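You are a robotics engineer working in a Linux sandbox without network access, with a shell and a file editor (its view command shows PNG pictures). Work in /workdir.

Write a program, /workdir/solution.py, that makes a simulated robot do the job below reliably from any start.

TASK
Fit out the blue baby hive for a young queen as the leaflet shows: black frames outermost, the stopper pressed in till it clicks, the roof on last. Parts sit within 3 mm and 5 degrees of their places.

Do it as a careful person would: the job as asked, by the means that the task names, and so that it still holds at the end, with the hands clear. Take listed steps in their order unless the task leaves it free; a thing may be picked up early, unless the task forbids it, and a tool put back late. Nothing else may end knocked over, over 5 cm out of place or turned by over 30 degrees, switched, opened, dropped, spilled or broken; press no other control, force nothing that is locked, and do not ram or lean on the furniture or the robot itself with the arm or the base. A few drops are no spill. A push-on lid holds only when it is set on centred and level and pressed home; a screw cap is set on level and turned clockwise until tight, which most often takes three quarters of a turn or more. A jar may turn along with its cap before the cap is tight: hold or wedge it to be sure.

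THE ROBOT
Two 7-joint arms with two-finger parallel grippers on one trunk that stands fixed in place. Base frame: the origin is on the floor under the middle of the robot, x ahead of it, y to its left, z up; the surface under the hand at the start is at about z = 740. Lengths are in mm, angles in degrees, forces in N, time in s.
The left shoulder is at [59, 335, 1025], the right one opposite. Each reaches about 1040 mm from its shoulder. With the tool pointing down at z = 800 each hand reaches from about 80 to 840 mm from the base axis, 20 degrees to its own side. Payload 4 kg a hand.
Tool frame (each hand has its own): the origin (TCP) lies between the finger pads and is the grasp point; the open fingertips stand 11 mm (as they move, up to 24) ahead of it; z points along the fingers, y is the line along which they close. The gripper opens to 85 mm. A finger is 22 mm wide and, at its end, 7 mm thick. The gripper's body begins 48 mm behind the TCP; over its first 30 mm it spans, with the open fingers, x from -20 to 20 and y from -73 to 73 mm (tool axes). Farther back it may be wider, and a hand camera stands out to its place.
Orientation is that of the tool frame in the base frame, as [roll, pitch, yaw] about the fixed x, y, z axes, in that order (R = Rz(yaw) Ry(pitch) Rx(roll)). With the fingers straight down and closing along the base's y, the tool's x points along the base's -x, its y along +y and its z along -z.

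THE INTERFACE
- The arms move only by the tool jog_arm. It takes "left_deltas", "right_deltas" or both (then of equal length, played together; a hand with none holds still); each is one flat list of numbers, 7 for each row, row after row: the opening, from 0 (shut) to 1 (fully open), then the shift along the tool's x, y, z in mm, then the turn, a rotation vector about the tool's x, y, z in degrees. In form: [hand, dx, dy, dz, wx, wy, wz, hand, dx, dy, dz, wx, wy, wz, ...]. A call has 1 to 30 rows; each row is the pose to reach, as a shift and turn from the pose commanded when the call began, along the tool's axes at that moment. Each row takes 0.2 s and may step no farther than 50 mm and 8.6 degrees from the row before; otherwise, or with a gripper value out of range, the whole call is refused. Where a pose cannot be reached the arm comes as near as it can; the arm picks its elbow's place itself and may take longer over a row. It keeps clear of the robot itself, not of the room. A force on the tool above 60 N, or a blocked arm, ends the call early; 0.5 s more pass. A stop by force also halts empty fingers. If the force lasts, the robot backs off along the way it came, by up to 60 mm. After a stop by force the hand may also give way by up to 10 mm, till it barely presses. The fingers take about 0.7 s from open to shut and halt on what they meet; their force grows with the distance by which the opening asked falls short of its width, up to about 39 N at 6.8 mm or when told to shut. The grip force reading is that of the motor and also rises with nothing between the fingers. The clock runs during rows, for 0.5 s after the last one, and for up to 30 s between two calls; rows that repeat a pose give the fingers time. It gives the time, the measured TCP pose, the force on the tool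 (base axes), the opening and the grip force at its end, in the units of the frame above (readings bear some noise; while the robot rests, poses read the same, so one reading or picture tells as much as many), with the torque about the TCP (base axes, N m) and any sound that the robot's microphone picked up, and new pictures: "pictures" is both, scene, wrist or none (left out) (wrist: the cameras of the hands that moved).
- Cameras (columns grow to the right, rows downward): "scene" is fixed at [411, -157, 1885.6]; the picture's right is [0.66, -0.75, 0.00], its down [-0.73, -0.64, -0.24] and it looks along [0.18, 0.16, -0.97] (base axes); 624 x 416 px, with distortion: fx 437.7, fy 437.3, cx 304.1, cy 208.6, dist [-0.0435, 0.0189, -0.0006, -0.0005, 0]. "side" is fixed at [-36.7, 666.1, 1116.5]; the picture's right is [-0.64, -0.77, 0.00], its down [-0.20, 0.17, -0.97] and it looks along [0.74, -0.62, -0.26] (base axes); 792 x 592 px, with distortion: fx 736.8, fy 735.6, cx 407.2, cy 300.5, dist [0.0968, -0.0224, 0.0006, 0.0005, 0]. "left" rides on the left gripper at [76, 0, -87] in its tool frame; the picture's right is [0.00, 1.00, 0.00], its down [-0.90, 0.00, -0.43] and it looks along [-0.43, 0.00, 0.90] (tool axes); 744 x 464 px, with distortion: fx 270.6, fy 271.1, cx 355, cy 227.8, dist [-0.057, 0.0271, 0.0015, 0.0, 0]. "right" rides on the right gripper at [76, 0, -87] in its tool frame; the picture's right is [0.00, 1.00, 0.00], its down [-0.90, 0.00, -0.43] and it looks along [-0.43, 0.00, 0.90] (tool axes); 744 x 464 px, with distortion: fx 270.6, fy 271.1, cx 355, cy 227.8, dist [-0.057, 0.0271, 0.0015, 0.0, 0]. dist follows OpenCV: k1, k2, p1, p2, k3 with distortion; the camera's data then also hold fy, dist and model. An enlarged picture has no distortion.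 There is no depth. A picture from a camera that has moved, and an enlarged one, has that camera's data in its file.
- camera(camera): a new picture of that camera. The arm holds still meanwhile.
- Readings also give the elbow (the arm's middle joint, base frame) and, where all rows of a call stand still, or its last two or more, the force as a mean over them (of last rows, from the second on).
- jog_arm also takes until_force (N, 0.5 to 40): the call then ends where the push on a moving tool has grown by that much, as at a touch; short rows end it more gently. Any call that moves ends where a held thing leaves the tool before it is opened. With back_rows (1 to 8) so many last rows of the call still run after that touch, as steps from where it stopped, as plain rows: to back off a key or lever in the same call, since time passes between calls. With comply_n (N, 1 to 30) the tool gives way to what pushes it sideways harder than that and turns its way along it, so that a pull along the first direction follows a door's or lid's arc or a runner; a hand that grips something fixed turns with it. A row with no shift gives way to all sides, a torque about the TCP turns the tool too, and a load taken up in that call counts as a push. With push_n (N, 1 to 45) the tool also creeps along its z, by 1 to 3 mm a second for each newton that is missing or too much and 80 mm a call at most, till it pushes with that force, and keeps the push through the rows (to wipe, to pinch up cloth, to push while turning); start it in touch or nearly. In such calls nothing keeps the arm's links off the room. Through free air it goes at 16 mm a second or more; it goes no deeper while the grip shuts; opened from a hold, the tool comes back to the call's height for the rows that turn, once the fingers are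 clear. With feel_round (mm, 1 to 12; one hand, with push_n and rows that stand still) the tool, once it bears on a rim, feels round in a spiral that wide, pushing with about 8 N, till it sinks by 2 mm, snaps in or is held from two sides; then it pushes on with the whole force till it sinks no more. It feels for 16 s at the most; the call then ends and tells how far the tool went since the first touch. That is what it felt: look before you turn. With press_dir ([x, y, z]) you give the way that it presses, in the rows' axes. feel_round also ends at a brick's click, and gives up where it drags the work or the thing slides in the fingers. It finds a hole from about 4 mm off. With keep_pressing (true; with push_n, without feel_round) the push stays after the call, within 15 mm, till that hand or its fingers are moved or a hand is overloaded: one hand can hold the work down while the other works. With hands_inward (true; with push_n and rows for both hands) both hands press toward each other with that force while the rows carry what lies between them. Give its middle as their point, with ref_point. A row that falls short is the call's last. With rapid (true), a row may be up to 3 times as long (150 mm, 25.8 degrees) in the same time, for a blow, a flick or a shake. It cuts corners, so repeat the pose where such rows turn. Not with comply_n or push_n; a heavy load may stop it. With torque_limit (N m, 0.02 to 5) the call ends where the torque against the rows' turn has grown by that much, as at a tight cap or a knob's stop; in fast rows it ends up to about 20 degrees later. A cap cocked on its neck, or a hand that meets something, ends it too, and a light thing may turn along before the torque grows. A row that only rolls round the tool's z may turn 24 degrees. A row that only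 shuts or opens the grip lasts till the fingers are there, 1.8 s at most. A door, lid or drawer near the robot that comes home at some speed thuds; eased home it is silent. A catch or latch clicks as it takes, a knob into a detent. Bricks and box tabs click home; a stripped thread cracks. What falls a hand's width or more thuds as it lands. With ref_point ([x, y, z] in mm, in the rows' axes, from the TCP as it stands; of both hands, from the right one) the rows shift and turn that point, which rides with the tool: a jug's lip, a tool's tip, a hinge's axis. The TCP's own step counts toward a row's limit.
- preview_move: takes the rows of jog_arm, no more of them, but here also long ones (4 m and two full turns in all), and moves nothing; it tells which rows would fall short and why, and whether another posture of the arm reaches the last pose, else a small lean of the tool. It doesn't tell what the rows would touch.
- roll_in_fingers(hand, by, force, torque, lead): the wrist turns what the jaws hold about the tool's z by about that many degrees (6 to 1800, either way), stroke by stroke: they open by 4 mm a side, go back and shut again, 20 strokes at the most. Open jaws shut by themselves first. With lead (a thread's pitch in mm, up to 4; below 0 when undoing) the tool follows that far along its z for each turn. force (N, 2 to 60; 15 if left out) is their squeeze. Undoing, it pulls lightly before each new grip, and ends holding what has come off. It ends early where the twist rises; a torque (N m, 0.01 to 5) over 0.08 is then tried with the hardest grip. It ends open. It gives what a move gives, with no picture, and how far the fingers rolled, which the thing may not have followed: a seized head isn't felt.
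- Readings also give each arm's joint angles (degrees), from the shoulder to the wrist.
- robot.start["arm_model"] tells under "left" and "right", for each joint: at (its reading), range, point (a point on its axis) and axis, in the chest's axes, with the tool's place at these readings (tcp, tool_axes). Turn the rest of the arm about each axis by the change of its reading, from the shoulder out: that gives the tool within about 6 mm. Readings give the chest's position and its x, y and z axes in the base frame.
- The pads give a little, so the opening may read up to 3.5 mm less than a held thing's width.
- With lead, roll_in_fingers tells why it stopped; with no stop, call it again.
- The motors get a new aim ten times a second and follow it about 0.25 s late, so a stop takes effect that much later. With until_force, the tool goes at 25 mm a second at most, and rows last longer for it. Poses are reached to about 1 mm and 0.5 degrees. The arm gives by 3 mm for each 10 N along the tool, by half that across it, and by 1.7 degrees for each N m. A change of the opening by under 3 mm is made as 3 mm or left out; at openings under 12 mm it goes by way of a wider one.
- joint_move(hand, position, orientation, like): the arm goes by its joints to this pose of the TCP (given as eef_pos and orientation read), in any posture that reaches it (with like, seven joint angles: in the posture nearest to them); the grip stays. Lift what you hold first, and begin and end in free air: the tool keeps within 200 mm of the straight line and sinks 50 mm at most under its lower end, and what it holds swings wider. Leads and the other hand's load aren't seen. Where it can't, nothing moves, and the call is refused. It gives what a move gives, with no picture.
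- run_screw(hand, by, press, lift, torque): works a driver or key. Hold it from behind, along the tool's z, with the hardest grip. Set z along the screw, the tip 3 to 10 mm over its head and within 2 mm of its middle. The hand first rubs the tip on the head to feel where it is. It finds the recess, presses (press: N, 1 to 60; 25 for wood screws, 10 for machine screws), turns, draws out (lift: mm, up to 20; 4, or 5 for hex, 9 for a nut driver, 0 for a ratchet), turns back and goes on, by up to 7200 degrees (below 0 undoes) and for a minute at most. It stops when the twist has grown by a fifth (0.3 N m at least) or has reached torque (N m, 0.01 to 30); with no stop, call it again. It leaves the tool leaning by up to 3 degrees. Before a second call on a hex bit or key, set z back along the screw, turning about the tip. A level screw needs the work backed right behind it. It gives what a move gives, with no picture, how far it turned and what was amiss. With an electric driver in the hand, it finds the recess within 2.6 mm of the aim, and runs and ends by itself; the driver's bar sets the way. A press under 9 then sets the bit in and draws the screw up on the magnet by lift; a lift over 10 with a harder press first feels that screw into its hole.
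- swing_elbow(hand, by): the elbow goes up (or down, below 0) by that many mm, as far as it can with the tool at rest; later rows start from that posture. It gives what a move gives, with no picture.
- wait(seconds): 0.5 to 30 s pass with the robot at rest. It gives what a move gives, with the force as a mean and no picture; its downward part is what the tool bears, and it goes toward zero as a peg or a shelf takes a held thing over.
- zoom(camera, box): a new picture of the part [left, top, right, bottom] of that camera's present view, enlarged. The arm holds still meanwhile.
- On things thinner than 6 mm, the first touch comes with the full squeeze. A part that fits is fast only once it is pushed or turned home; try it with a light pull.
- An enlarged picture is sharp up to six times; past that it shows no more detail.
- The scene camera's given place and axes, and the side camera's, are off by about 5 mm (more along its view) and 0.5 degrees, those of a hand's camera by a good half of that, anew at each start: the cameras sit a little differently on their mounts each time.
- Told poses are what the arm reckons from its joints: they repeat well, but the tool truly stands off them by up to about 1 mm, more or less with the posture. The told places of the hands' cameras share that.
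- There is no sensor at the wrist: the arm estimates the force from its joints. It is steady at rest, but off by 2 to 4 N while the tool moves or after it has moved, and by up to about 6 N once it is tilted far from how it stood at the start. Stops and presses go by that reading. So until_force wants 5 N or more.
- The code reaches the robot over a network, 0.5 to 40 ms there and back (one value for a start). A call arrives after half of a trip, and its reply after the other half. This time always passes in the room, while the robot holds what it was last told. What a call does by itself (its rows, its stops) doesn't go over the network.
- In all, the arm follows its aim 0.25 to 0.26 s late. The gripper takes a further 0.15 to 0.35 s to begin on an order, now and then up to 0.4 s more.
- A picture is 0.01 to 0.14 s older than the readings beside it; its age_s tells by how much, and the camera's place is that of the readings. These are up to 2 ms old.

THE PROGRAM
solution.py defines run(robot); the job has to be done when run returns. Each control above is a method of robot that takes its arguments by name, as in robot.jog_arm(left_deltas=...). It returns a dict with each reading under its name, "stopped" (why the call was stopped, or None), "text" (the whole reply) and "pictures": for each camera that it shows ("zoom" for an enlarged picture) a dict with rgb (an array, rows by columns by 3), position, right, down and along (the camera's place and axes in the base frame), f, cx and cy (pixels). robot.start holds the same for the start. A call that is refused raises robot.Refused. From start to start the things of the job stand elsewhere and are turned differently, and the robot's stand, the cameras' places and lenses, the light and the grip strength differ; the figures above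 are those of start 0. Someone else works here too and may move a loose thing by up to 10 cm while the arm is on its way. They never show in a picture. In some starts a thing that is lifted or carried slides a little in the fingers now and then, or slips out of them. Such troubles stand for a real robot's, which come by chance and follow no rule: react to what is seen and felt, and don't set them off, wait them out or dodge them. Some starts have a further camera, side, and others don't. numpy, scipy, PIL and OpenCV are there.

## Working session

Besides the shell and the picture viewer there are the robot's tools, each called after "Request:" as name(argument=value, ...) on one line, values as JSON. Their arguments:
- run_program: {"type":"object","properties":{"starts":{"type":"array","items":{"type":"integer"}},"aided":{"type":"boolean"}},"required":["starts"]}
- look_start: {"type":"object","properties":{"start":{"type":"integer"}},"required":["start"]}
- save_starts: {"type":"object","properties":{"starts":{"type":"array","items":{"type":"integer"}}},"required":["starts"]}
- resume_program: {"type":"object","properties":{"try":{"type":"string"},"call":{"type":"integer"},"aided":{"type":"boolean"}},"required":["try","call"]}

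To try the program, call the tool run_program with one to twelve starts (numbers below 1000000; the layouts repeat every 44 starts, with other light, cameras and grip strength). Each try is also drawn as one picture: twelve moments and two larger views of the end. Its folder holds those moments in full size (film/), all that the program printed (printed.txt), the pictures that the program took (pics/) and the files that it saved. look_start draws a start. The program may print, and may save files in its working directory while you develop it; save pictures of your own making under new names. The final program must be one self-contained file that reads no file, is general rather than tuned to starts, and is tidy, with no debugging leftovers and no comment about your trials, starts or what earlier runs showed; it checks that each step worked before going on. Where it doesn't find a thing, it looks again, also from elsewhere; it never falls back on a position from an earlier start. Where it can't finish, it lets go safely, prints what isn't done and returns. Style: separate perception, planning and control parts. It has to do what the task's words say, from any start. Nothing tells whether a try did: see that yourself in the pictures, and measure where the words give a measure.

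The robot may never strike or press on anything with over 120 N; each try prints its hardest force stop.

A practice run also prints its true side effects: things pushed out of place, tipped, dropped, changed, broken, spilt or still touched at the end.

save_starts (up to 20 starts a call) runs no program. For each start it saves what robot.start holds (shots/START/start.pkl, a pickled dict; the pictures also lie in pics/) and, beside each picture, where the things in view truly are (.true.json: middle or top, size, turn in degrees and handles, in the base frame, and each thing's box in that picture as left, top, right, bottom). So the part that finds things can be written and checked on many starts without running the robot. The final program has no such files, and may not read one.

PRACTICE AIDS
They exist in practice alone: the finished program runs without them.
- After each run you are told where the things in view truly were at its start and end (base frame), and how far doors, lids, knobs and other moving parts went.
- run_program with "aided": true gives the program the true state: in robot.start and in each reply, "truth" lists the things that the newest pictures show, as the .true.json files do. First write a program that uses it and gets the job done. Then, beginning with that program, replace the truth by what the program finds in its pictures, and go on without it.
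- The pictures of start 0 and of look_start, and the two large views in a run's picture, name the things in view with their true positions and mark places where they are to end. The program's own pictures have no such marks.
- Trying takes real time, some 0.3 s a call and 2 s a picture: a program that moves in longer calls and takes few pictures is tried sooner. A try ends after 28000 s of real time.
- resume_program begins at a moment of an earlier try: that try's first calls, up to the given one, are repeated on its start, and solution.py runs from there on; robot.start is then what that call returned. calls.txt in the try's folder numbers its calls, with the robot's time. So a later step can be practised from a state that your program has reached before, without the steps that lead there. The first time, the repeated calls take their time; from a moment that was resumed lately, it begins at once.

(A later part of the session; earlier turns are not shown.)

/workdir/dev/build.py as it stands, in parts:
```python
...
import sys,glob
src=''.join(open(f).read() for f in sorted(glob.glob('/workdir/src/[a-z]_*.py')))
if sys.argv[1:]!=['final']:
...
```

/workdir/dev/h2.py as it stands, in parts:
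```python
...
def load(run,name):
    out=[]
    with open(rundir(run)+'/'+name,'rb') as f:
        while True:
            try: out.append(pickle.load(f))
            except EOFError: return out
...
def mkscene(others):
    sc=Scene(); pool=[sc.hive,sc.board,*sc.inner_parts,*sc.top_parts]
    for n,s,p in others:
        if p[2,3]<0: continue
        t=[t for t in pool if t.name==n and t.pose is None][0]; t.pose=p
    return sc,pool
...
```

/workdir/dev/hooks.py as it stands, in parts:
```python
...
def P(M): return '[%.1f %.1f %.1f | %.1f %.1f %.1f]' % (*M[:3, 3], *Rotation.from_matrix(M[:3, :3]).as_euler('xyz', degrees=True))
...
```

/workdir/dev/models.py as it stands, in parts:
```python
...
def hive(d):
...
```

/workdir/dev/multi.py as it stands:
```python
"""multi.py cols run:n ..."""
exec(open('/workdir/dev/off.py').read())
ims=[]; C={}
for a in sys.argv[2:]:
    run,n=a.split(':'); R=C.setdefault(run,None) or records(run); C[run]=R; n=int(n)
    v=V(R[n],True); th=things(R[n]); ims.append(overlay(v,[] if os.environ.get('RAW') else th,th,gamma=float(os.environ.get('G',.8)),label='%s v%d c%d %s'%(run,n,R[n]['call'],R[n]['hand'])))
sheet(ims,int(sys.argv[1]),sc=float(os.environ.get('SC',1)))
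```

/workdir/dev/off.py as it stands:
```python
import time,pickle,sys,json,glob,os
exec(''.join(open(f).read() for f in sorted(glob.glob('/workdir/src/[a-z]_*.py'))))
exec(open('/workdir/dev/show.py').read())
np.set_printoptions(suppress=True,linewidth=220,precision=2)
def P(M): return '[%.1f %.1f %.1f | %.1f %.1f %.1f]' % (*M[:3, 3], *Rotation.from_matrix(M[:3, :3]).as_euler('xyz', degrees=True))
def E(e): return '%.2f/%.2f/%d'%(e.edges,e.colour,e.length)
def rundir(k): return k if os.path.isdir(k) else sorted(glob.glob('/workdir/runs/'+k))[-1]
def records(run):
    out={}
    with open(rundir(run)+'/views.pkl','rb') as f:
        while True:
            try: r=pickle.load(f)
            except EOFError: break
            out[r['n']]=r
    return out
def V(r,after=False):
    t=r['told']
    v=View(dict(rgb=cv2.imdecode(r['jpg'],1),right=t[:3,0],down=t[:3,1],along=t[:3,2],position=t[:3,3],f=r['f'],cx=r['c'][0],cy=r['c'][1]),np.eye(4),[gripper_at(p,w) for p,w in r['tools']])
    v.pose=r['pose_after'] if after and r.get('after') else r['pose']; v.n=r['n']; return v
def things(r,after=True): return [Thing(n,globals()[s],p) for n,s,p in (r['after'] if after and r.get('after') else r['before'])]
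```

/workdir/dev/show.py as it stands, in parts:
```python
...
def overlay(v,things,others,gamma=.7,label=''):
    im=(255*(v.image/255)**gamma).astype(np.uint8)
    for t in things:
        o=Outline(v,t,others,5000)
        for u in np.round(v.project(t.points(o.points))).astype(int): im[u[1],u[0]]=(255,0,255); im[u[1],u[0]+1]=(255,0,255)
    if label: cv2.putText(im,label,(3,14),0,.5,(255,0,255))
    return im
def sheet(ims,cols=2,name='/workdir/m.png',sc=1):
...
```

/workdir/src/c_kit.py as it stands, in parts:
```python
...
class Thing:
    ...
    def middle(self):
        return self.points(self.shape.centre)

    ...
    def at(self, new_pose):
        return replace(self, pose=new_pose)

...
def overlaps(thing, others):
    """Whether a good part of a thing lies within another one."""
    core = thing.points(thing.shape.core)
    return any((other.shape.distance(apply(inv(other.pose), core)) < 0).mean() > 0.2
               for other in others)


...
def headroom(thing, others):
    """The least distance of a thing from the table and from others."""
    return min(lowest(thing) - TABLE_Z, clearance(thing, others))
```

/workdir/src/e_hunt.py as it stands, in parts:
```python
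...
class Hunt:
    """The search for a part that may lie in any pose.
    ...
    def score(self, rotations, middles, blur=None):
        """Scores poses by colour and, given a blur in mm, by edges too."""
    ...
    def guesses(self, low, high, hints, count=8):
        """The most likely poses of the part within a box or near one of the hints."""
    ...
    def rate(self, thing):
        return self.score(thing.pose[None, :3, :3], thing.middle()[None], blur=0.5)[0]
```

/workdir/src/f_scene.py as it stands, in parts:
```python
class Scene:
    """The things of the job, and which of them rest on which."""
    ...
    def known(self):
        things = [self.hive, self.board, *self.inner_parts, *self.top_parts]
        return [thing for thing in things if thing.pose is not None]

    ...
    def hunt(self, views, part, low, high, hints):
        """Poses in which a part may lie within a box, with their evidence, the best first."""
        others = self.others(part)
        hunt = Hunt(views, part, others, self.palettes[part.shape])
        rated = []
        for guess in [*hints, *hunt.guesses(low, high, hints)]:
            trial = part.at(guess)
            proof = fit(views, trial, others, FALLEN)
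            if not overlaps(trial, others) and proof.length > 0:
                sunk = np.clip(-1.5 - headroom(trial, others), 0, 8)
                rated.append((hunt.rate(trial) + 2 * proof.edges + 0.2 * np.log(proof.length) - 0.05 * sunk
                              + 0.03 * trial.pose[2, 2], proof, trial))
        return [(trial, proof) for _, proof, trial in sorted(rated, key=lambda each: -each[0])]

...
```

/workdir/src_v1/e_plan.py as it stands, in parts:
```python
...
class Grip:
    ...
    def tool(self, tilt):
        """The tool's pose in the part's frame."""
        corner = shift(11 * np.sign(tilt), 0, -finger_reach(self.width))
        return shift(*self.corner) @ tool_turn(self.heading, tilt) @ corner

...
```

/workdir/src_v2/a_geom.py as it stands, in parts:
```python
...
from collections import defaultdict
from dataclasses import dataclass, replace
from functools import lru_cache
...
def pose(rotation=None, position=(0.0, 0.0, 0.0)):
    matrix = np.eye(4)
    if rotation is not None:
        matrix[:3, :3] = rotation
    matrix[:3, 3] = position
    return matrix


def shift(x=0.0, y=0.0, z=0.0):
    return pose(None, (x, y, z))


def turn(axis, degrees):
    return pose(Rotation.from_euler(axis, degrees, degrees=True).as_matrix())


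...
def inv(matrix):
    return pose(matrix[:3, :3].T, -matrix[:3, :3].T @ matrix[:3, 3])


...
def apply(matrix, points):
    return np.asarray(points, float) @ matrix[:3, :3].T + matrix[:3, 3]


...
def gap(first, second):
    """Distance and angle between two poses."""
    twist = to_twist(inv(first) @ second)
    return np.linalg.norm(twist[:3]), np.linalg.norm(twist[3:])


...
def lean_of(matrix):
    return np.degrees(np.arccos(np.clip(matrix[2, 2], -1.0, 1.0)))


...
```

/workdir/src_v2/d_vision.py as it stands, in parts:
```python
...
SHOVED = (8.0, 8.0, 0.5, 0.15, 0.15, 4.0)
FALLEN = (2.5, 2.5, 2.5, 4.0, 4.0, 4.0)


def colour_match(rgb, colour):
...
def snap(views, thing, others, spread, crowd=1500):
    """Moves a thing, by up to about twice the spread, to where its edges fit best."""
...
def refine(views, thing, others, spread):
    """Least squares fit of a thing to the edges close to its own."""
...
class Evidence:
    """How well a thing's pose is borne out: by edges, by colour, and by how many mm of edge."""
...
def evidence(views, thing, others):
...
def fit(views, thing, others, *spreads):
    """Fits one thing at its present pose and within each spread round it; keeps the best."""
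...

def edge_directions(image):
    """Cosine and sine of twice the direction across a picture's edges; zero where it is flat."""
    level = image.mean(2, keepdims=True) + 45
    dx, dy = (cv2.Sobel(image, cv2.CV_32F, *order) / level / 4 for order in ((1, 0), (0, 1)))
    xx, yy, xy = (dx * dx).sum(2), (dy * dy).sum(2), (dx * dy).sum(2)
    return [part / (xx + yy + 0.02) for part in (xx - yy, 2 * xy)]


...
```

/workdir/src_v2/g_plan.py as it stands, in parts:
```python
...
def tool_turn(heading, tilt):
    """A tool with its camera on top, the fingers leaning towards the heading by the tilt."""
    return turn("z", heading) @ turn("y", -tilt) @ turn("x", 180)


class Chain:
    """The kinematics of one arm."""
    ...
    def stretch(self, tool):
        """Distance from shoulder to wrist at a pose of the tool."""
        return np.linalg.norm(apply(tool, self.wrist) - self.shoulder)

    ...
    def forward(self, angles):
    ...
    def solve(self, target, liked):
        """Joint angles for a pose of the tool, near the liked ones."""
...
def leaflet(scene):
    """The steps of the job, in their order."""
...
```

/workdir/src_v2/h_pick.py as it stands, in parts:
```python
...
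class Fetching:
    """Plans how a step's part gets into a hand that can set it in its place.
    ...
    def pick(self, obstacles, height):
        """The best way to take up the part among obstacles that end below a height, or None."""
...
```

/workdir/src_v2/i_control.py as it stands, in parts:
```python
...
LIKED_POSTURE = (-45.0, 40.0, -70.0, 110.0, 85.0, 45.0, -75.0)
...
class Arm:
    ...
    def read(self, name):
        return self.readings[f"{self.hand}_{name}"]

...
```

```bash
cd /workdir; cat > dev/ed.py <<'EOF'
def sub(f,a,b,n=1):
    f='/workdir/src/'+f+'.py' if '/' not in f else f
    s=open(f).read(); assert s.count(a)>=1,(f,a); assert n==0 or s.count(a)==1,('ambiguous',f,a); open(f,'w').write(s.replace(a,b))
def between(f,a,b,new):
    """replaces from the start of a up to (not including) b"""
    f='/workdir/src/'+f+'.py'; s=open(f).read(); i=s.index(a); j=s.index(b,i+1) if b else len(s); open(f,'w').write(s[:i]+new+s[j:])
EOF
python3 - <<'EOF'
exec(open('/workdir/dev/ed.py').read())
sub('d_vision','''def edge_directions(image):''','''def fit_loosely(views, thing, others):
    """Fits a fallen thing to views from many postures, which disagree by a millimetre or so."""
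    fit(views, thing, others, FALLEN)
    proofs = []
    for view in views:
        shifted = thing.at(thing.pose)
        snap([view], shifted, others, VIEW_SLACK, crowd=150)
        refine([view], shifted, others, VIEW_SLACK)
        proofs.append(astuple(evidence([view], shifted, others)))
    edges, colours, lengths = np.transpose(proofs)
    shares = lengths / max(lengths.sum(), 1e-9)
    return Evidence(edges @ shares, colours @ shares, lengths.sum())


def edge_directions(image):''')
sub('d_vision','''FALLEN = (2.5, 2.5, 2.5, 4.0, 4.0, 4.0)
''','''FALLEN = (2.5, 2.5, 2.5, 4.0, 4.0, 4.0)
VIEW_SLACK = (0.8, 0.8, 0.8, 0.3, 0.3, 0.3)
''')
sub('a_geom','import dataclass, replace','import astuple, dataclass, replace')
sub('f_scene','proof = fit(views, trial, others, FALLEN)','proof = fit_loosely(views, trial, others)')
EOF
python3 dev/h2.py 020_start6:72,116,182,196,200,278,302 020_start0:41,91,141,186,190,247,259 > /tmp/a.txt & python3 dev/h2.py 020_start2:73,389,400,404,408,412,416,420,424,428,436,444,457 020_start13:92 > /tmp/b.txt; wait; cat /tmp/a.txt /tmp/b.txt | cut -c6-135
```

```text
6 72 fondant  tilt 0 13s e7.5 l17 0.74/0.71/594 | e203.2 l108 0.46/0.97/1030 | e182.7 l99 0.45/0.95/1396
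6 116 black fr tilt 0 16s e1.4 l0 0.78/0.91/2208 | e1.4 l0 0.78/0.91/2205 | e1.5 l91 0.51/0.94/2583
6 182 black fr tilt 0 18s e1.0 l0 0.83/0.98/1704 | e2.7 l4 0.81/0.96/1641 | e18.2 l178 0.57/0.70/2268
6 196 entrance tilt 60 15s e1.3 l58 0.91/0.93/1518 | e2.0 l122 0.85/0.94/1012 | e21.9 l58 0.68/0.89/1831
6 200 entrance tilt 60 16s e1.5 l58 0.85/0.94/1402 | e1.5 l58 0.81/0.95/1432 | e1.9 l60 0.71/0.91/1437
6 278 stopper tilt 180 12s e1.4 l178 0.81/1.00/1380 | e1.5 l178 0.81/1.00/1376 | e5.1 l1 0.81/1.00/996
6 302 stopper tilt 180 13s e5.0 l1 0.85/0.96/972 | e1.0 l178 0.82/0.97/1328 | e2.1 l140 0.66/0.94/1282
0 41 feeder tilt 41 14s e1.3 l40 0.78/0.97/3707 | e26.5 l140 0.67/0.93/2207 | e27.3 l140 0.63/0.96/2205
0 91 fondant  tilt 69 13s e1.6 l111 0.92/1.00/1756 | e1.6 l111 0.92/1.00/1756 | e2.0 l110 0.56/0.98/1780
0 141 comb fra tilt 88 15s e1.6 l90 0.73/0.98/3993 | e1.6 l90 0.70/0.98/3987 | e118.5 l174 0.44/0.64/1464
0 186 entrance tilt 90 14s e3.0 l89 0.63/0.90/1474 | e22.5 l87 0.46/0.74/1743 | e10.5 l96 0.44/0.66/1783
0 190 entrance tilt 90 16s e3.6 l89 0.61/0.86/1179 | e3.3 l89 0.62/0.79/1413 | e21.7 l91 0.50/0.70/1671
0 247 inner co tilt 0 17s e184.1 l8 0.34/0.98/4479 | e183.8 l9 0.31/0.98/4509 | e185.8 l7 0.31/0.98/4455
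0 259 inner co tilt 0 17s e157.5 l142 0.43/0.96/2757 | e162.1 l143 0.45/0.96/2571 | e159.2 l138 0.40/0.96/3132
2 73 fondant  tilt 90 15s e1.3 l89 0.87/0.92/1138 | e1.4 l90 0.86/0.91/1150 | e1.3 l90 0.84/0.91/1168
2 389 black fr tilt 0 16s e0.5 l1 0.73/0.96/1698 | e5.0 l7 0.61/0.96/1929 | e18.5 l0 0.56/0.79/1446
2 400 entrance tilt 90 14s e5.1 l91 0.71/0.87/1573 | e18.6 l86 0.73/0.87/843 | e2.1 l44 0.52/0.82/1252
2 404 entrance tilt 90 16s e14.8 l83 0.43/0.85/1092 | e6.1 l89 0.43/0.85/1062 | e7.4 l85 0.39/0.84/1156
2 408 entrance tilt 90 14s e10.0 l88 0.52/0.87/1678 | e11.6 l62 0.49/0.81/1687 | e9.1 l57 0.55/0.80/1108
2 412 entrance tilt 90 15s e16.2 l73 0.46/0.84/942 | e7.1 l85 0.38/0.85/1186 | e9.4 l89 0.40/0.83/970
2 416 entrance tilt 90 14s e4.3 l91 0.51/0.82/1173 | e4.8 l89 0.52/0.84/904 | e17.9 l89 0.49/0.77/1612
2 420 entrance tilt 90 15s e13.8 l82 0.40/0.85/1053 | e6.0 l89 0.34/0.78/1615 | e7.6 l87 0.41/0.83/1203
2 424 entrance tilt 90 14s e0.5 l92 0.86/0.91/1752 | e1.3 l85 0.77/0.88/1699 | e0.7 l89 0.69/0.88/1695
2 428 entrance tilt 90 15s e1.2 l90 0.48/0.86/1537 | e2.4 l48 0.38/0.77/1158 | e9.0 l89 0.42/0.84/1030
2 436 entrance tilt 90 15s e2.6 l48 0.39/0.78/1207 | e8.4 l87 0.41/0.83/1177 | e9.9 l82 0.36/0.83/1161
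2 444 entrance tilt 90 16s e1.1 l91 0.73/0.90/1273 | e0.6 l89 0.53/0.85/1410 | e1.1 l90 0.53/0.86/1311
2 457 entrance tilt 60 16s e2.9 l59 0.84/0.96/1419 | e3.1 l57 0.89/0.96/1342 | e23.3 l56 0.60/0.90/1897
13 92 comb fra tilt 5 16s e1.8 l4 0.64/0.93/2235 | e2.5 l3 0.64/0.93/2295 | e0.7 l170 0.48/0.82/3465
```

```bash
cd /workdir; cat > dev/h4.py <<'EOF'
exec(open('/workdir/dev/h2.py').read().split("if __name__")[0])
ims=[]
for run,last in (('020_start2',404),('020_start2',428)):
    R=records(run); HH=load(run,'hunts.pkl'); h=[h for h in HH if h['views'][-1]==last][0]
    sc,pool=mkscene(h['others']); part=[t for t in pool if t.name==h['name'] and t.pose is None][0]
    views=[V(R[n]) for n in h['views']]
    pal={c:[b] for c,b in h['pal'].items()}
    H=Hunt(views,part,sc.known(),pal)
    t=part.at([x for x in HH if x['views'][-1]==428][0]['hints'][0]); e=fit_loosely(views,t,sc.known()); print(P(t.pose),E(e),H.rate(t),H.score(t.pose[None,:3,:3],t.middle()[None]),headroom(t,sc.known()))
    for g in H.guesses(h['low'],h['high'],h['hints'])[:3]:
        u=part.at(g); print('  ',P(g),H.rate(u),H.score(u.pose[None,:3,:3],u.middle()[None]))
    for k in (0,3):
        ims.append(overlay(views[k],[t],sc.known()+[t]))
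        g=H.gains[k].reshape(len(pal),*H.backdrops[k].depth.shape); g=np.dstack([g[0],g[-1],g[-1]]); ims.append(cv2.resize(np.uint8(127+127*g),None,fx=2,fy=2))
sheet(ims,4,sc=.55)
EOF
python3 dev/h4.py
```

```text
[666.2 211.2 748.3 | -90.3 -0.6 -52.3] 0.75/0.92/1231 1.456002026796341 [0.66] -2.6948571
   [665.6 210.0 749.7 | -88.7 0.4 -50.7] 1.7921063154935837 [0.71]
   [708.7 244.7 750.3 | -90.2 0.5 128.8] 1.3123829811811447 [0.67]
   [666.0 211.7 749.1 | 70.8 -1.4 128.4] 1.1484267339110374 [0.63]
[666.6 211.2 748.5 | -89.9 -0.2 -52.2] 0.72/0.92/1267 1.4849726557731628 [0.66] -2.0381308
   [666.1 211.5 750.0 | -90.6 -0.2 -53.2] 1.8573993518948555 [0.71]
   [708.2 244.3 749.2 | -86.3 2.0 128.5] 1.3777674958109856 [0.73]
   [665.5 212.3 748.8 | 69.8 -0.4 125.2] 1.1463926956057549 [0.65]
```

View /workdir/m.png

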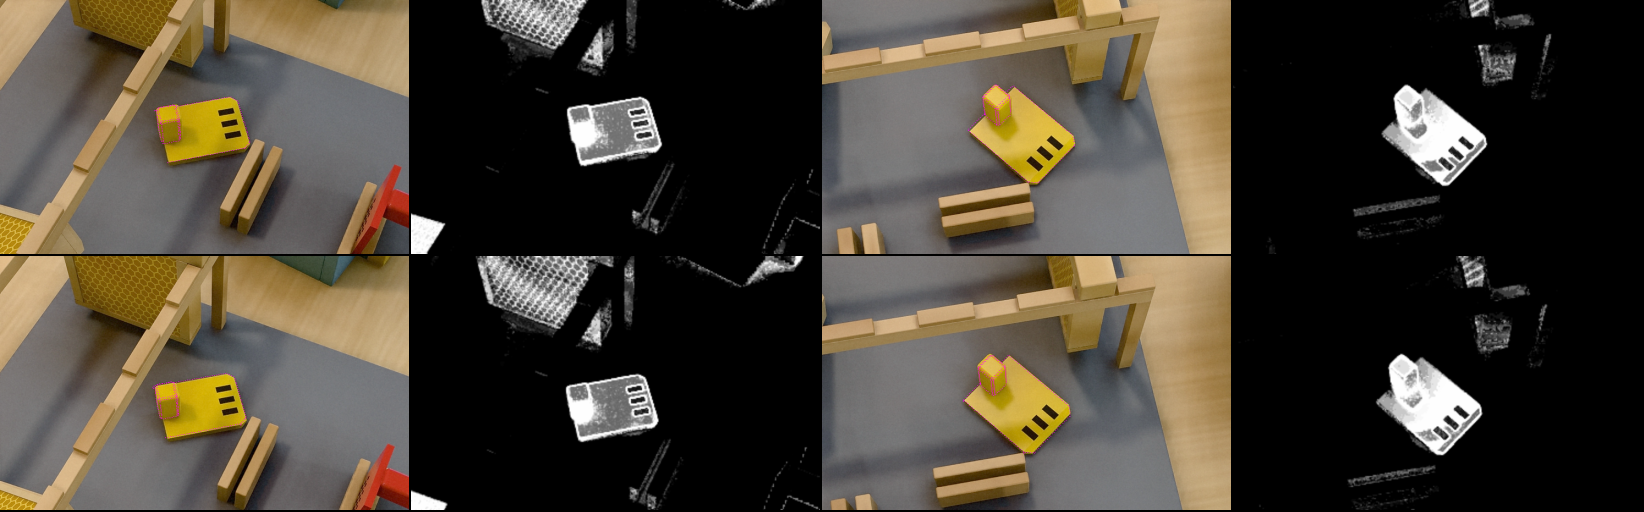

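```bash
cd /workdir; python3 - <<'EOF'
exec(open('/workdir/dev/ed.py').read())
between('f_scene','''            if not overlaps(trial, others) and proof.length > 0:''','''        return [(trial, proof)''','''            sunk = np.clip(-1.5 - headroom(trial, others), 0, 8)
            merit = hunt.rate(trial) + 2 * proof.edges + 0.3 * np.log1p(proof.length) - 0.05 * sunk
            trial.pose = resting(trial, others)
            if not overlaps(trial, others):
                rated.append((merit + 0.03 * trial.pose[2, 2], proof, trial))
''')
s=open('src/c_kit.py').read()
s+='''

def resting(thing, others):
    """A thing's pose, lifted out of what it rests on as far as a measurement may be off."""
    lift = max(range(4), key=lambda z: min(headroom(thing.at(shift(z=z) @ thing.pose), others), -0.3) - z / 2)
    return shift(z=lift) @ thing.pose
'''
open('src/c_kit.py','w').write(s)
EOF
python3 dev/h2.py 020_start6:72,182,278,302 020_start0:186,190,141 > /tmp/a.txt & python3 dev/h2.py 020_start2:400,404,408,412,420,428,436 > /tmp/b.txt; wait; cat /tmp/a.txt /tmp/b.txt | cut -c6-135
cat > dev/p3.py <<'EOF'
"""p3.py run:call,call : replays plans"""
exec(open('/workdir/dev/h2.py').read().split("if __name__")[0])
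def chains(run):
    st=eval(open(sorted(glob.glob(rundir(run)+'/state_*.txt'))[0]).read())
    chest=shift(0,0,1025)
    return {h:Chain(st['start']['arm_model'][h],chest) for h in ('left','right')}
def case(run,call):
    p=[p for p in load(run,'plans.pkl') if p['call']==call][-1]; C=chains(run)
    others=[x for x in p['things'] if not np.allclose(x[2],p['part'])]
    sc=Scene(); steps=leaflet(sc); step=steps[p['step']]; part=step.part; part.pose=p['part']
    pool=[sc.hive,sc.board,*sc.inner_parts,*sc.top_parts]
    for n,s,q in others:
        if q[2,3]>0: [t for t in pool if t.name==n and t.pose is None][0].pose=q
    ch=(C['right'],C['left']) if part in sc.top_parts else (C['left'],C['right'])
    F=Fetching(step,ch); return sc,F,p,C
def G_(F,C,p): return p and '%s %s w%.1f ax%d cost %.1f'%('L' if p.chain is C['left'] else 'R','own' if p.grip in F.step.grips else 'any',p.grip.width,abs(p.grip.tool[:3,1]).argmax(),p.grip.cost)+' '+P(F.part.pose@p.twin@p.grip.tool)
if __name__=='__main__':
  for arg in sys.argv[1:]:
    run,_,ids=arg.partition(':')
    for call in (map(int,ids.split(',')) if ids else [p['call'] for p in load(run,'plans.pkl')]):
        sc,F,p,C=case(run,call); t0=time.time(); r=F.pick(sc.others(F.part),p['height'])
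        print(run[4:],call,F.part.name,'inhive',apply(inv(sc.hive.pose),F.part.middle()).round(),'lean %.0f'%lean_of(F.part.pose),'->',G_(F,C,r),'%.1fs'%(time.time()-t0),flush=True)
EOF
python3 dev/p3.py 020_start0 020_start2 020_start13 020_start6:461,782,1158
```

```text
6 72 fondant  tilt 0 12s e8.0 l17 0.74/0.71/594 | e203.2 l108 0.46/0.97/1030 | e182.7 l99 0.45/0.95/1396
6 182 black fr tilt 0 17s e1.0 l0 0.83/0.98/1704 | e3.2 l4 0.81/0.96/1641 | e18.2 l178 0.57/0.70/2268
6 278 stopper tilt 180 12s e1.5 l178 0.81/1.00/1380 | e1.5 l178 0.81/1.00/1376 | e2.4 l1 0.81/1.00/996
6 302 stopper tilt 180 13s e5.0 l1 0.85/0.96/972 | e1.0 l178 0.82/0.97/1328 | e3.2 l39 0.78/0.94/922
0 141 comb fra tilt 88 17s e1.0 l90 0.73/0.98/3993 | e1.2 l90 0.70/0.98/3987 | e3.8 l79 0.43/0.95/3639
0 186 entrance tilt 90 14s e3.6 l89 0.63/0.90/1474 | e10.5 l96 0.44/0.66/1783 | e23.7 l87 0.46/0.74/1743
0 190 entrance tilt 90 15s e3.6 l89 0.61/0.86/1179 | e3.3 l89 0.62/0.79/1413 | e21.7 l91 0.50/0.70/1671
2 400 entrance tilt 90 15s e1.2 l91 0.89/0.93/1302 | e1.9 l90 0.75/0.91/1315 | e6.7 l91 0.71/0.87/1573
2 404 entrance tilt 90 17s e0.6 l90 0.74/0.92/1233 | e20.7 l89 0.79/0.90/625 | e0.5 l91 0.51/0.87/1330
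2 408 entrance tilt 90 15s e1.3 l90 0.91/0.93/1296 | e1.5 l90 0.77/0.92/1362 | e20.1 l81 0.88/0.92/550
2 412 entrance tilt 90 17s e0.7 l90 0.75/0.92/1234 | e20.4 l88 0.78/0.90/643 | e21.3 l88 0.68/0.91/489
2 420 entrance tilt 90 15s e1.4 l91 0.74/0.92/1239 | e1.4 l90 0.74/0.92/1239 | e21.0 l90 0.81/0.90/625
2 428 entrance tilt 90 15s e1.1 l90 0.72/0.92/1267 | e0.6 l90 0.74/0.92/1231 | e20.9 l88 0.80/0.90/628
2 436 entrance tilt 90 12s e0.9 l91 0.73/0.93/1294 | e0.7 l90 0.72/0.93/1276 | e20.2 l90 0.83/0.90/631
start0 106 queen excluder inhive [-149. -124.    3.] lean 89 -> None 0.3s
start0 157 feeder inhive [ 92.  -4. 104.] lean 140 -> R any w30.0 ax0 cost 8.2 [712.2 -173.2 891.8 | -146.6 6.7 4.7] 1.2s
start0 415 fondant block inhive [-274. -139.   29.] lean 111 -> R any w35.0 ax1 cost 3.0 [575.7 217.1 781.7 | -179.6 21.2 -87.0] 0.6s
start0 497 fondant block inhive [100.  20.  56.] lean 4 -> None 2.1s
start0 508 fondant block inhive [-244.   22.   43.] lean 3 -> None 1.7s
start0 619 comb frame inhive [-173.   80.   22.] lean 89 -> None 0.7s
start0 667 comb frame inhive [-284.   43.  109.] lean 46 -> L any w18.0 ax0 cost 10.6 [751.9 230.2 917.9 | 179.9 -14.2 4.4] 0.2s
start0 821 entrance slide inhive [-123. -124.   18.] lean 89 -> R any w54.0 ax2 cost 17.4 [581.1 67.4 775.6 | -179.3 -12.4 11.9] 2.2s
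start0 1062 inner cover inhive [ 86. 113.  10.] lean 1 -> None 1.0s
start2 161 fondant block inhive [110.  33. 124.] lean 119 -> R own w21.0 ax0 cost 0.0 [709.6 -206.0 888.2 | -118.8 -10.8 -27.4] 0.1s
start2 265 fondant block inhive [-41.  11.  21.] lean 90 -> None 2.2s
start2 1541 entrance slide inhive [-272.  -48.   21.] lean 90 -> R any w12.0 ax0 cost 12.5 [689.2 229.9 774.6 | 178.9 -59.8 38.2] 2.6s
start2 1601 entrance slide inhive [-192. -107.   15.] lean 56 -> R any w40.0 ax0 cost 18.0 [610.8 153.2 781.7 | 178.9 -10.9 53.9] 0.7s
start13 445 comb frame inhive [-47. 127.  48.] lean 83 -> R any w18.0 ax0 cost 10.4 [770.5 89.1 842.8 | -179.9 -37.4 18.1] 0.1s
start6 461 black frame inhive [-289.   41.   63.] lean 0 -> L any w18.0 ax0 cost 19.3 [766.8 288.4 862.3 | -179.8 -30.0 2.6] 4.7s
start6 782 entrance slide inhive [-233.  -87.   12.] lean 58 -> L any w40.0 ax0 cost 25.3 [629.6 224.6 787.3 | -179.7 1.5 -3.2] 0.6s
start6 1158 stopper inhive [ 85.  -5. 122.] lean 178 -> R any w32.0 ax1 cost 30.8 [745.4 -86.1 878.7 | 179.4 -13.0 26.4] 12.5s
```

```bash
cd /workdir; cat > dev/k2.py <<'EOF'
exec(open('/workdir/dev/p3.py').read().split("if __name__=='__main__':\n  for arg in sys.argv[1:]:\n    run,_,ids=arg.partition(':')\n    for call")[0])
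C=chains('020_start0')
for h,ch in C.items():
  for y in (-100,100,300):
    row=[]
    for head in range(-75,76,15):
      s=''
      for roll in (90,-90):
        T=shift(505,y,742)@tool_turn(head,90)@turn('z',roll)
        q=ch.solve(T,np.array(LIKED_POSTURE)); d,a=gap(ch.forward(q)[0],T)
        m=np.delete(np.minimum(q-ch.limits[:,0],ch.limits[:,1]-q),[]).min()
        s+='%3d'%m if d<1 and a<1 else '  -'
      row.append('%d:%s(%d)'%(head,s,ch.stretch(T)))
    print(h[0],y,' '.join(row))
print(C['left'].wrist)
EOF
python3 dev/k2.py; grep -n "stock again c365" -A40 runs/020_start0/log.txt | grep "search fond\|confirm" | cut -c1-150; grep -n "stock again c365" -B6 runs/020_start0/log.txt | cut -c1-150
```

```text
l -100 -75:  -  4(482) -60:  2  -(439) -45:  2  -(422) -30:  3  -(436) -15:  5  -(477) 0:  7  -(536) 15:  7  -(606) 30:  4  -(678) 45:  -  -(748) 60:  -  -(812) 75:  -  -(867)
l 100 -75:  - 24(466) -60:  -  4(407) -45:  -  -(363) -30:  -  -(343) -15:  -  -(354) 0:  2  -(392) 15:  2  -(448) 30:  2  -(513) 45:  2  -(581) 60:  -  -(646) 75:  -  -(706)
l 300 -75:  5  -(532) -60:  - 29(467) -45: 22 19(406) -30: 20  -(354) -15:  -  -(321) 0:  2  -(315) 15:  2  -(338) 30:  2  -(384) 45:  2  -(442) 60:  2  -(506) 75:  2  2(570)
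r -100 -75:  -  -(706) -60:  -  -(646) -45:  -  2(581) -30:  -  2(513) -15:  -  2(448) 0:  -  2(392) 15:  -  -(354) 30:  -  -(344) 45:  -  -(363) 60:  4  -(408) 75: 24  -(467)
r 100 -75:  -  -(867) -60:  -  -(812) -45:  -  -(748) -30:  -  4(678) -15:  -  7(606) 0:  -  7(536) 15:  -  5(477) 30:  -  3(436) 45:  -  2(422) 60:  -  2(439) 75:  4  -(482)
r 300 -75:  -  -(1042) -60:  -  -(990) -45:  -  -(927) -30:  -  -(857) -15:  -  -(783) 0:  - 24(708) 15:  - 27(640) 30:  - 16(585) 45:  -  2(552) 60:  -  -(547) 75:  -  -(572)
[  -0.05    0.22 -309.5 ]
423-c371 v81 search fondant block [644.4 195.4 748.7 | 0.3 0.1 94.0] 0.73/0.88/612
424-c371 v81 search fondant block [739.0 189.8 747.6 | -2.7 1.9 92.1] 0.49/0.84/270
430-c374 v82 confirm fondant block True [644.3 195.6 750.2 | -0.0 0.7 -85.8] 0.97/1.00/170
433-c377 v83 confirm fondant block True [644.4 195.4 750.5 | 0.1 -0.3 -85.8] 0.86/1.00/220
406-   .c360 joint l t769 [572.1, 110.2, 956.2] w 85.3 0.1 F [-0.5, 0.4, -1.5] q [-5, 39, -64, 110, 89, 61, -107]   
407-   .c361 jog_a l t770 [571.9, 109.6, 896.7] w 85.3 0.0 F [0.0, -1.5, -1.1] q [-1, 45, -58, 114, 98, 61, -117]   
408-c362 v78 confirm fondant block True [576.9 198.4 751.5 | 5.0 1.7 -88.5] 0.72/1.00/130
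409-   .c363 jog_a l t772 [562.2, 195.7, 898.0] w 85.3 0.1 F [-0.5, -0.3, -4.3] q [-13, 41, -57, 127, 113, 56, -124]   
410-   .c364 jog_a l t773 [562.2, 195.4, 897.7] w 85.3 0.0 F [-0.6, -0.3, -4.3] q [-13, 41, -57, 127, 113, 56, -124]   
411-c365 v79 confirm fondant block False [576.9 198.4 751.5 | 5.0 1.7 -88.5] 0.24/0.94/220
412:! stock again c365 left
```

```bash
cd /workdir; RAW=1 SC=0.5 python3 dev/multi.py 4 018_start11:29 018_start11:30 018_start11:31 018_start10:95 020_start2:70 020_start2:71 020_start2:73 020_start0:106; grep -n "inspect.* fondant" -B22 runs/020_start0/log.txt | cut -c1-170 | head -40
```

```text
547-c483 v104 track hive True ['0.84/0.94/1984'] [715.5 -53.0 740.5 | -0.1 -0.1 -89.9]
548-c483 v104 track feeder False ['0.73/0.92/332', '0.67/1.00/145'] 
549-c483 v104 track fondant block True ['0.86/0.93/140', '0.89/0.93/124'] 
550-c483 v104   sense fondant block [-1.33  1.9  73.01  0.56  0.9   0.24] bias [ 1.99  0.61  0.83  0.02 -0.27  0.05] hold [-0.6 -5.5 81.8 | 179.1 -39.8 90.4]
551-   .c484 jog_a l t1024 [733.2, -151.7, 909.7] w 20.8 2.2 F [-1.9, 0.6, -1.5] q [64, 72, 72, 46, -49, 53, -26] {'until_force': 6.0}  
552-c484 v104 lower fondant block 47.0
553-   .c485 jog_a l t1026 [732.0, -152.0, 883.6] w 20.8 0.9 F [-3.4, -1.8, -1.8] q [65, 73, 70, 48, -49, 50, -26] {'until_force': 6.0}  
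554-c487 v106 track hive True ['0.80/0.99/2020'] [715.6 -53.0 740.5 | -0.1 -0.1 -89.9]
555-c487 v106 track hive True ['0.83/0.96/1796'] [715.7 -52.8 740.7 | 0.1 -0.0 -89.9]
556-c487 v106 track feeder False ['0.59/0.87/365', '0.49/0.74/145'] 
557-c487 v106 track fondant block True ['0.85/0.96/140', '0.80/0.81/38'] 
558-c487 v106   sense fondant block [-0.21  0.45 47.61  0.44  0.21  0.1 ] bias [ 1.77  0.69  1.06  0.2  -0.22  0.1 ] hold [-0.6 -5.2 81.9 | 178.7 -39.4 90.4]
559-   .c488 jog_a l t1028 [732.2, -152.0, 883.7] w 25.5 0.1 F [-3.3, -1.9, -0.9] q [65, 73, 70, 48, -49, 50, -26]   
560-   .c489 jog_a l t1030 [732.2, -151.8, 925.4] w 25.5 0.0 F [-0.6, -1.8, -2.4] q [64, 71, 73, 45, -49, 55, -26]   
561-   .c490 jog_a l t1032 [732.0, -151.9, 925.4] w 85.3 0.0 F [-0.5, -1.7, -2.4] q [64, 71, 73, 45, -49, 55, -26]   
562-   .c491 jog_a l t1034 [662.8, -112.9, 925.2] w 85.3 0.0 F [-2.7, -1.5, -3.5] q [69, 64, 70, 57, -47, 60, -20]   
563-   .c492 jog_a l t1035 [662.7, -113.1, 925.4] w 85.3 0.0 F [-2.8, -1.6, -3.5] q [69, 64, 70, 57, -47, 60, -20]   
564-   .c494 jog_a l t1037 [663.3, -193.2, 925.0] w 85.3 0.1 F [-0.2, -1.7, -2.0] q [64, 70, 71, 32, -47, 72, -35]   
565-   .c495 jog_a l t1038 [663.2, -193.4, 924.6] w 85.3 0.1 F [-0.3, -1.8, -1.8] q [64, 70, 71, 32, -47, 72, -35]   
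566-c497 v109 track hive True ['0.78/1.00/1940'] [715.5 -52.7 740.9 | 0.1 -0.1 -89.9]
567-c497 v109 track hive True ['0.86/0.96/3776', '0.79/0.98/3504'] [715.9 -52.9 740.3 | 0.0 0.0 -89.9]
568-c497 v109 track feeder False ['0.25/0.81/832', '0.39/0.87/517', '0.00/1.00/0'] 
569:c497 v109 inspect fondant block True [-0.21 -2.29  6.51 -3.16 -2.87 -0.6 ]
570:! inspect True fondant block [-0.21 -2.29  6.51 -3.16 -2.87 -0.6 ]
```

View /workdir/m.png

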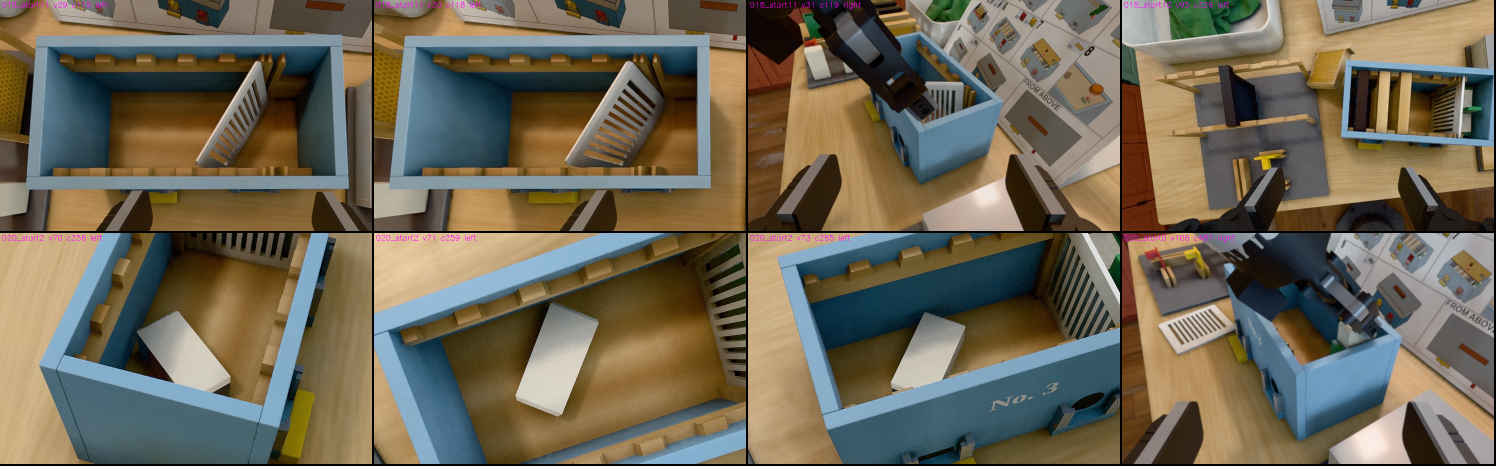

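```bash
cd /workdir; awk '/DROP feeder/,/RECOVERED feeder/' runs/020_start6/log.txt | grep -v "hunt\|track" | tail -32 | cut -c1-190; cat runs/018_start*/log.txt | grep " search " | grep -v False | sed 's/.*search \(.*\) \[.*\] \(.*\)/\1 \2/' | python3 -c "
import sys,collections
D=collections.defaultdict(list)
for l in sys.stdin:
    n,e=l.strip().rsplit(' ',1); D[n].append(float(e.split('/')[0]))
for n,v in D.items(): print(n,len(v),sorted(v)[:5])"
```

```text
   .c156 jog_a l t332 [617.2, 238.2, 828.0] w 20.0 0.1 F [-1.3, 0.6, 0.3] q [-10, 67, -67, 72, 69, 89, 33] {'until_force': 6.0}  
   .c157 jog_a l t334 [617.2, 238.2, 828.0] w 6.0 40.7 F [-0.9, 0.6, 0.2] q [-10, 67, -67, 72, 69, 89, 33]   
   .c158 jog_a l t336 [617.4, 238.7, 852.6] w 6.0 40.2 F [-0.9, 0.6, -3.1] q [-10, 66, -68, 70, 68, 92, 34]   
   .c159 jog_a r t340 [644.8, -247.0, 952.8] w 85.2 0.1 F [-2.3, -1.7, 2.1] q [-57, 101, -105, 93, 54, 46, 47]   
   .c160 jog_a r t341 [644.7, -247.1, 952.9] w 85.2 0.1 F [-2.3, -1.6, 2.1] q [-57, 100, -105, 93, 54, 46, 47]   
   .c161 jog_a l t345 [617.5, 238.1, 1081.4] w 6.0 41.0 F [-0.8, -0.6, -3.1] q [0, 49, -59, 42, 54, 112, 56]   
   .c162 joint l t351 [660.2, -7.3, 1118.4] w 6.0 40.8 F [-0.5, 0.7, -2.5] q [17, 48, -65, 47, 70, 89, -61]   
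   .c163 jog_a l t353 [660.8, -7.1, 992.1] w 6.0 40.3 F [-0.2, -0.2, -0.6] q [11, 53, -63, 66, 74, 75, -75]   
   .c166 jog_a l t356 [660.5, -7.5, 1119.4] w 6.0 40.7 F [-1.6, 0.1, -4.3] q [17, 48, -64, 47, 69, 88, -60]   
   .c167 joint l t362 [719.5, -76.6, 1115.7] w 6.0 41.0 F [0.0, -3.4, -0.2] q [9, 68, -100, 15, 52, 85, 53]   
   .c168 jog_a l t365 [744.7, -83.6, 988.2] w 6.0 40.2 F [-0.7, -2.0, 1.5] q [3, 79, -96, 29, 50, 72, 55]   
c170 v46   sense feeder [ -4.53  -0.22 131.09   0.06   1.33   0.3 ] bias [-1.42 -1.18  1.21 -0.13  0.04 -0.07] hold [-16.2 0.1 106.4 | 179.9 -51.4 -0.1]
   .c171 jog_a l t366 [745.3, -82.4, 986.6] w 6.0 40.6 F [0.5, -3.5, -0.4] q [3, 80, -98, 29, 50, 72, 56] {'until_force': 6.0}  
   .c172 jog_a l t368 [744.7, -82.6, 967.5] w 6.0 40.5 F [1.1, -3.2, 0.7] q [2, 81, -97, 32, 50, 70, 56] {'until_force': 6.0}  
c174 v48   sense feeder [ -4.2    0.13 111.03   0.47   0.91  -0.17] bias [-1.42 -1.18  1.21 -0.13  0.04 -0.07] hold [-16.8 0.4 105.9 | 179.3 -52.1 0.5]
   .c175 jog_a l t369 [745.4, -82.5, 967.6] w 6.0 40.5 F [-0.4, -3.1, 0.6] q [2, 82, -100, 32, 52, 70, 56] {'until_force': 6.0}  
   .c176 jog_a l t373 [744.9, -84.7, 912.0] w 6.0 40.9 F [-0.2, -4.0, 1.2] q [0, 87, -98, 36, 52, 65, 57] {'until_force': 6.0}  
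c178 v50   sense feeder [ 1.7  -0.71 55.38 -0.4  -1.85 -0.05] bias [-1.42 -1.18  1.21 -0.13  0.04 -0.07] hold [-15.5 0.0 107.0 | -180.0 -50.4 -0.1]
   .c179 jog_a l t374 [744.5, -85.9, 913.6] w 6.0 40.9 F [-0.8, -2.6, -0.9] q [1, 85, -96, 35, 52, 66, 56] {'until_force': 6.0}  
c181 v52   sense feeder [-0.78 -0.17 56.41  0.11  0.17 -0.13] bias [-1.42 -1.18  1.21 -0.13  0.04 -0.07] hold [-15.6 -0.1 106.9 | 179.9 -50.4 0.1]
   .c182 jog_a l t376 [744.5, -85.8, 913.3] w 6.0 40.5 F [-0.8, -2.6, -0.9] q [1, 85, -96, 35, 52, 66, 56] {'until_force': 6.0}  
c182 v52 lower feeder 0.0
   .c183 jog_a l t379 [745.1, -85.5, 857.7] w 6.0 40.6 F [-0.4, -3.1, 4.1] q [0, 90, -96, 37, 54, 62, 58] {'until_force': 6.0}  
   .c184 jog_a l t381 [744.7, -85.9, 856.1] w 12.7 0.1 F [0.1, -4.7, 2.1] q [0, 90, -96, 38, 54, 62, 58]   
   .c185 jog_a l t383 [744.7, -85.9, 904.3] w 12.7 0.1 F [0.0, -4.4, -0.6] q [1, 86, -96, 36, 52, 65, 57]   
   .c186 jog_a l t385 [744.6, -86.0, 904.4] w 85.2 0.0 F [0.0, -4.4, -0.5] q [1, 86, -96, 36, 52, 65, 57]   
   .c187 jog_a l t387 [779.4, -6.0, 905.7] w 85.2 0.0 F [-0.9, -3.6, 1.1] q [2, 84, -97, 20, 54, 78, 66]   
   .c188 jog_a l t388 [779.5, -6.2, 905.7] w 85.2 0.1 F [-0.2, -3.9, 0.6] q [2, 84, -97, 20, 54, 78, 66]   
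   .c190 jog_a l t390 [700.1, -11.7, 905.0] w 85.2 0.1 F [0.2, -3.0, 0.1] q [-12, 84, -95, 56, 56, 64, 46]   
   .c191 jog_a l t391 [700.2, -11.5, 904.9] w 85.2 0.1 F [0.5, -3.0, 0.0] q [-12, 84, -95, 56, 56, 64, 47]   
c193 v55 inspect feeder True [-1.03 -0.26  0.08 -0.04  0.17 -0.13]
! RECOVERED feeder
hive 19 [0.77, 0.8, 0.82, 0.82, 0.83]
roof 12 [0.77, 0.87, 0.88, 0.88, 0.89]
inner cover 12 [0.95, 0.96, 0.97, 0.97, 0.97]
stopper 12 [0.71, 0.83, 0.85, 0.85, 0.85]
comb board 28 [0.42, 0.56, 0.59, 0.6, 0.63]
black frame 44 [0.53, 0.54, 0.56, 0.59, 0.6]
comb frame 56 [0.45, 0.48, 0.48, 0.49, 0.5]
queen excluder 15 [0.58, 0.88, 0.9, 0.9, 0.92]
feeder 15 [0.83, 0.83, 0.87, 0.89, 0.89]
fondant block 33 [0.6, 0.71, 0.74, 0.75, 0.77]
entrance slide 29 [0.43, 0.45, 0.47, 0.49, 0.5]
vent slide 27 [0.64, 0.71, 0.73, 0.74, 0.78]
```

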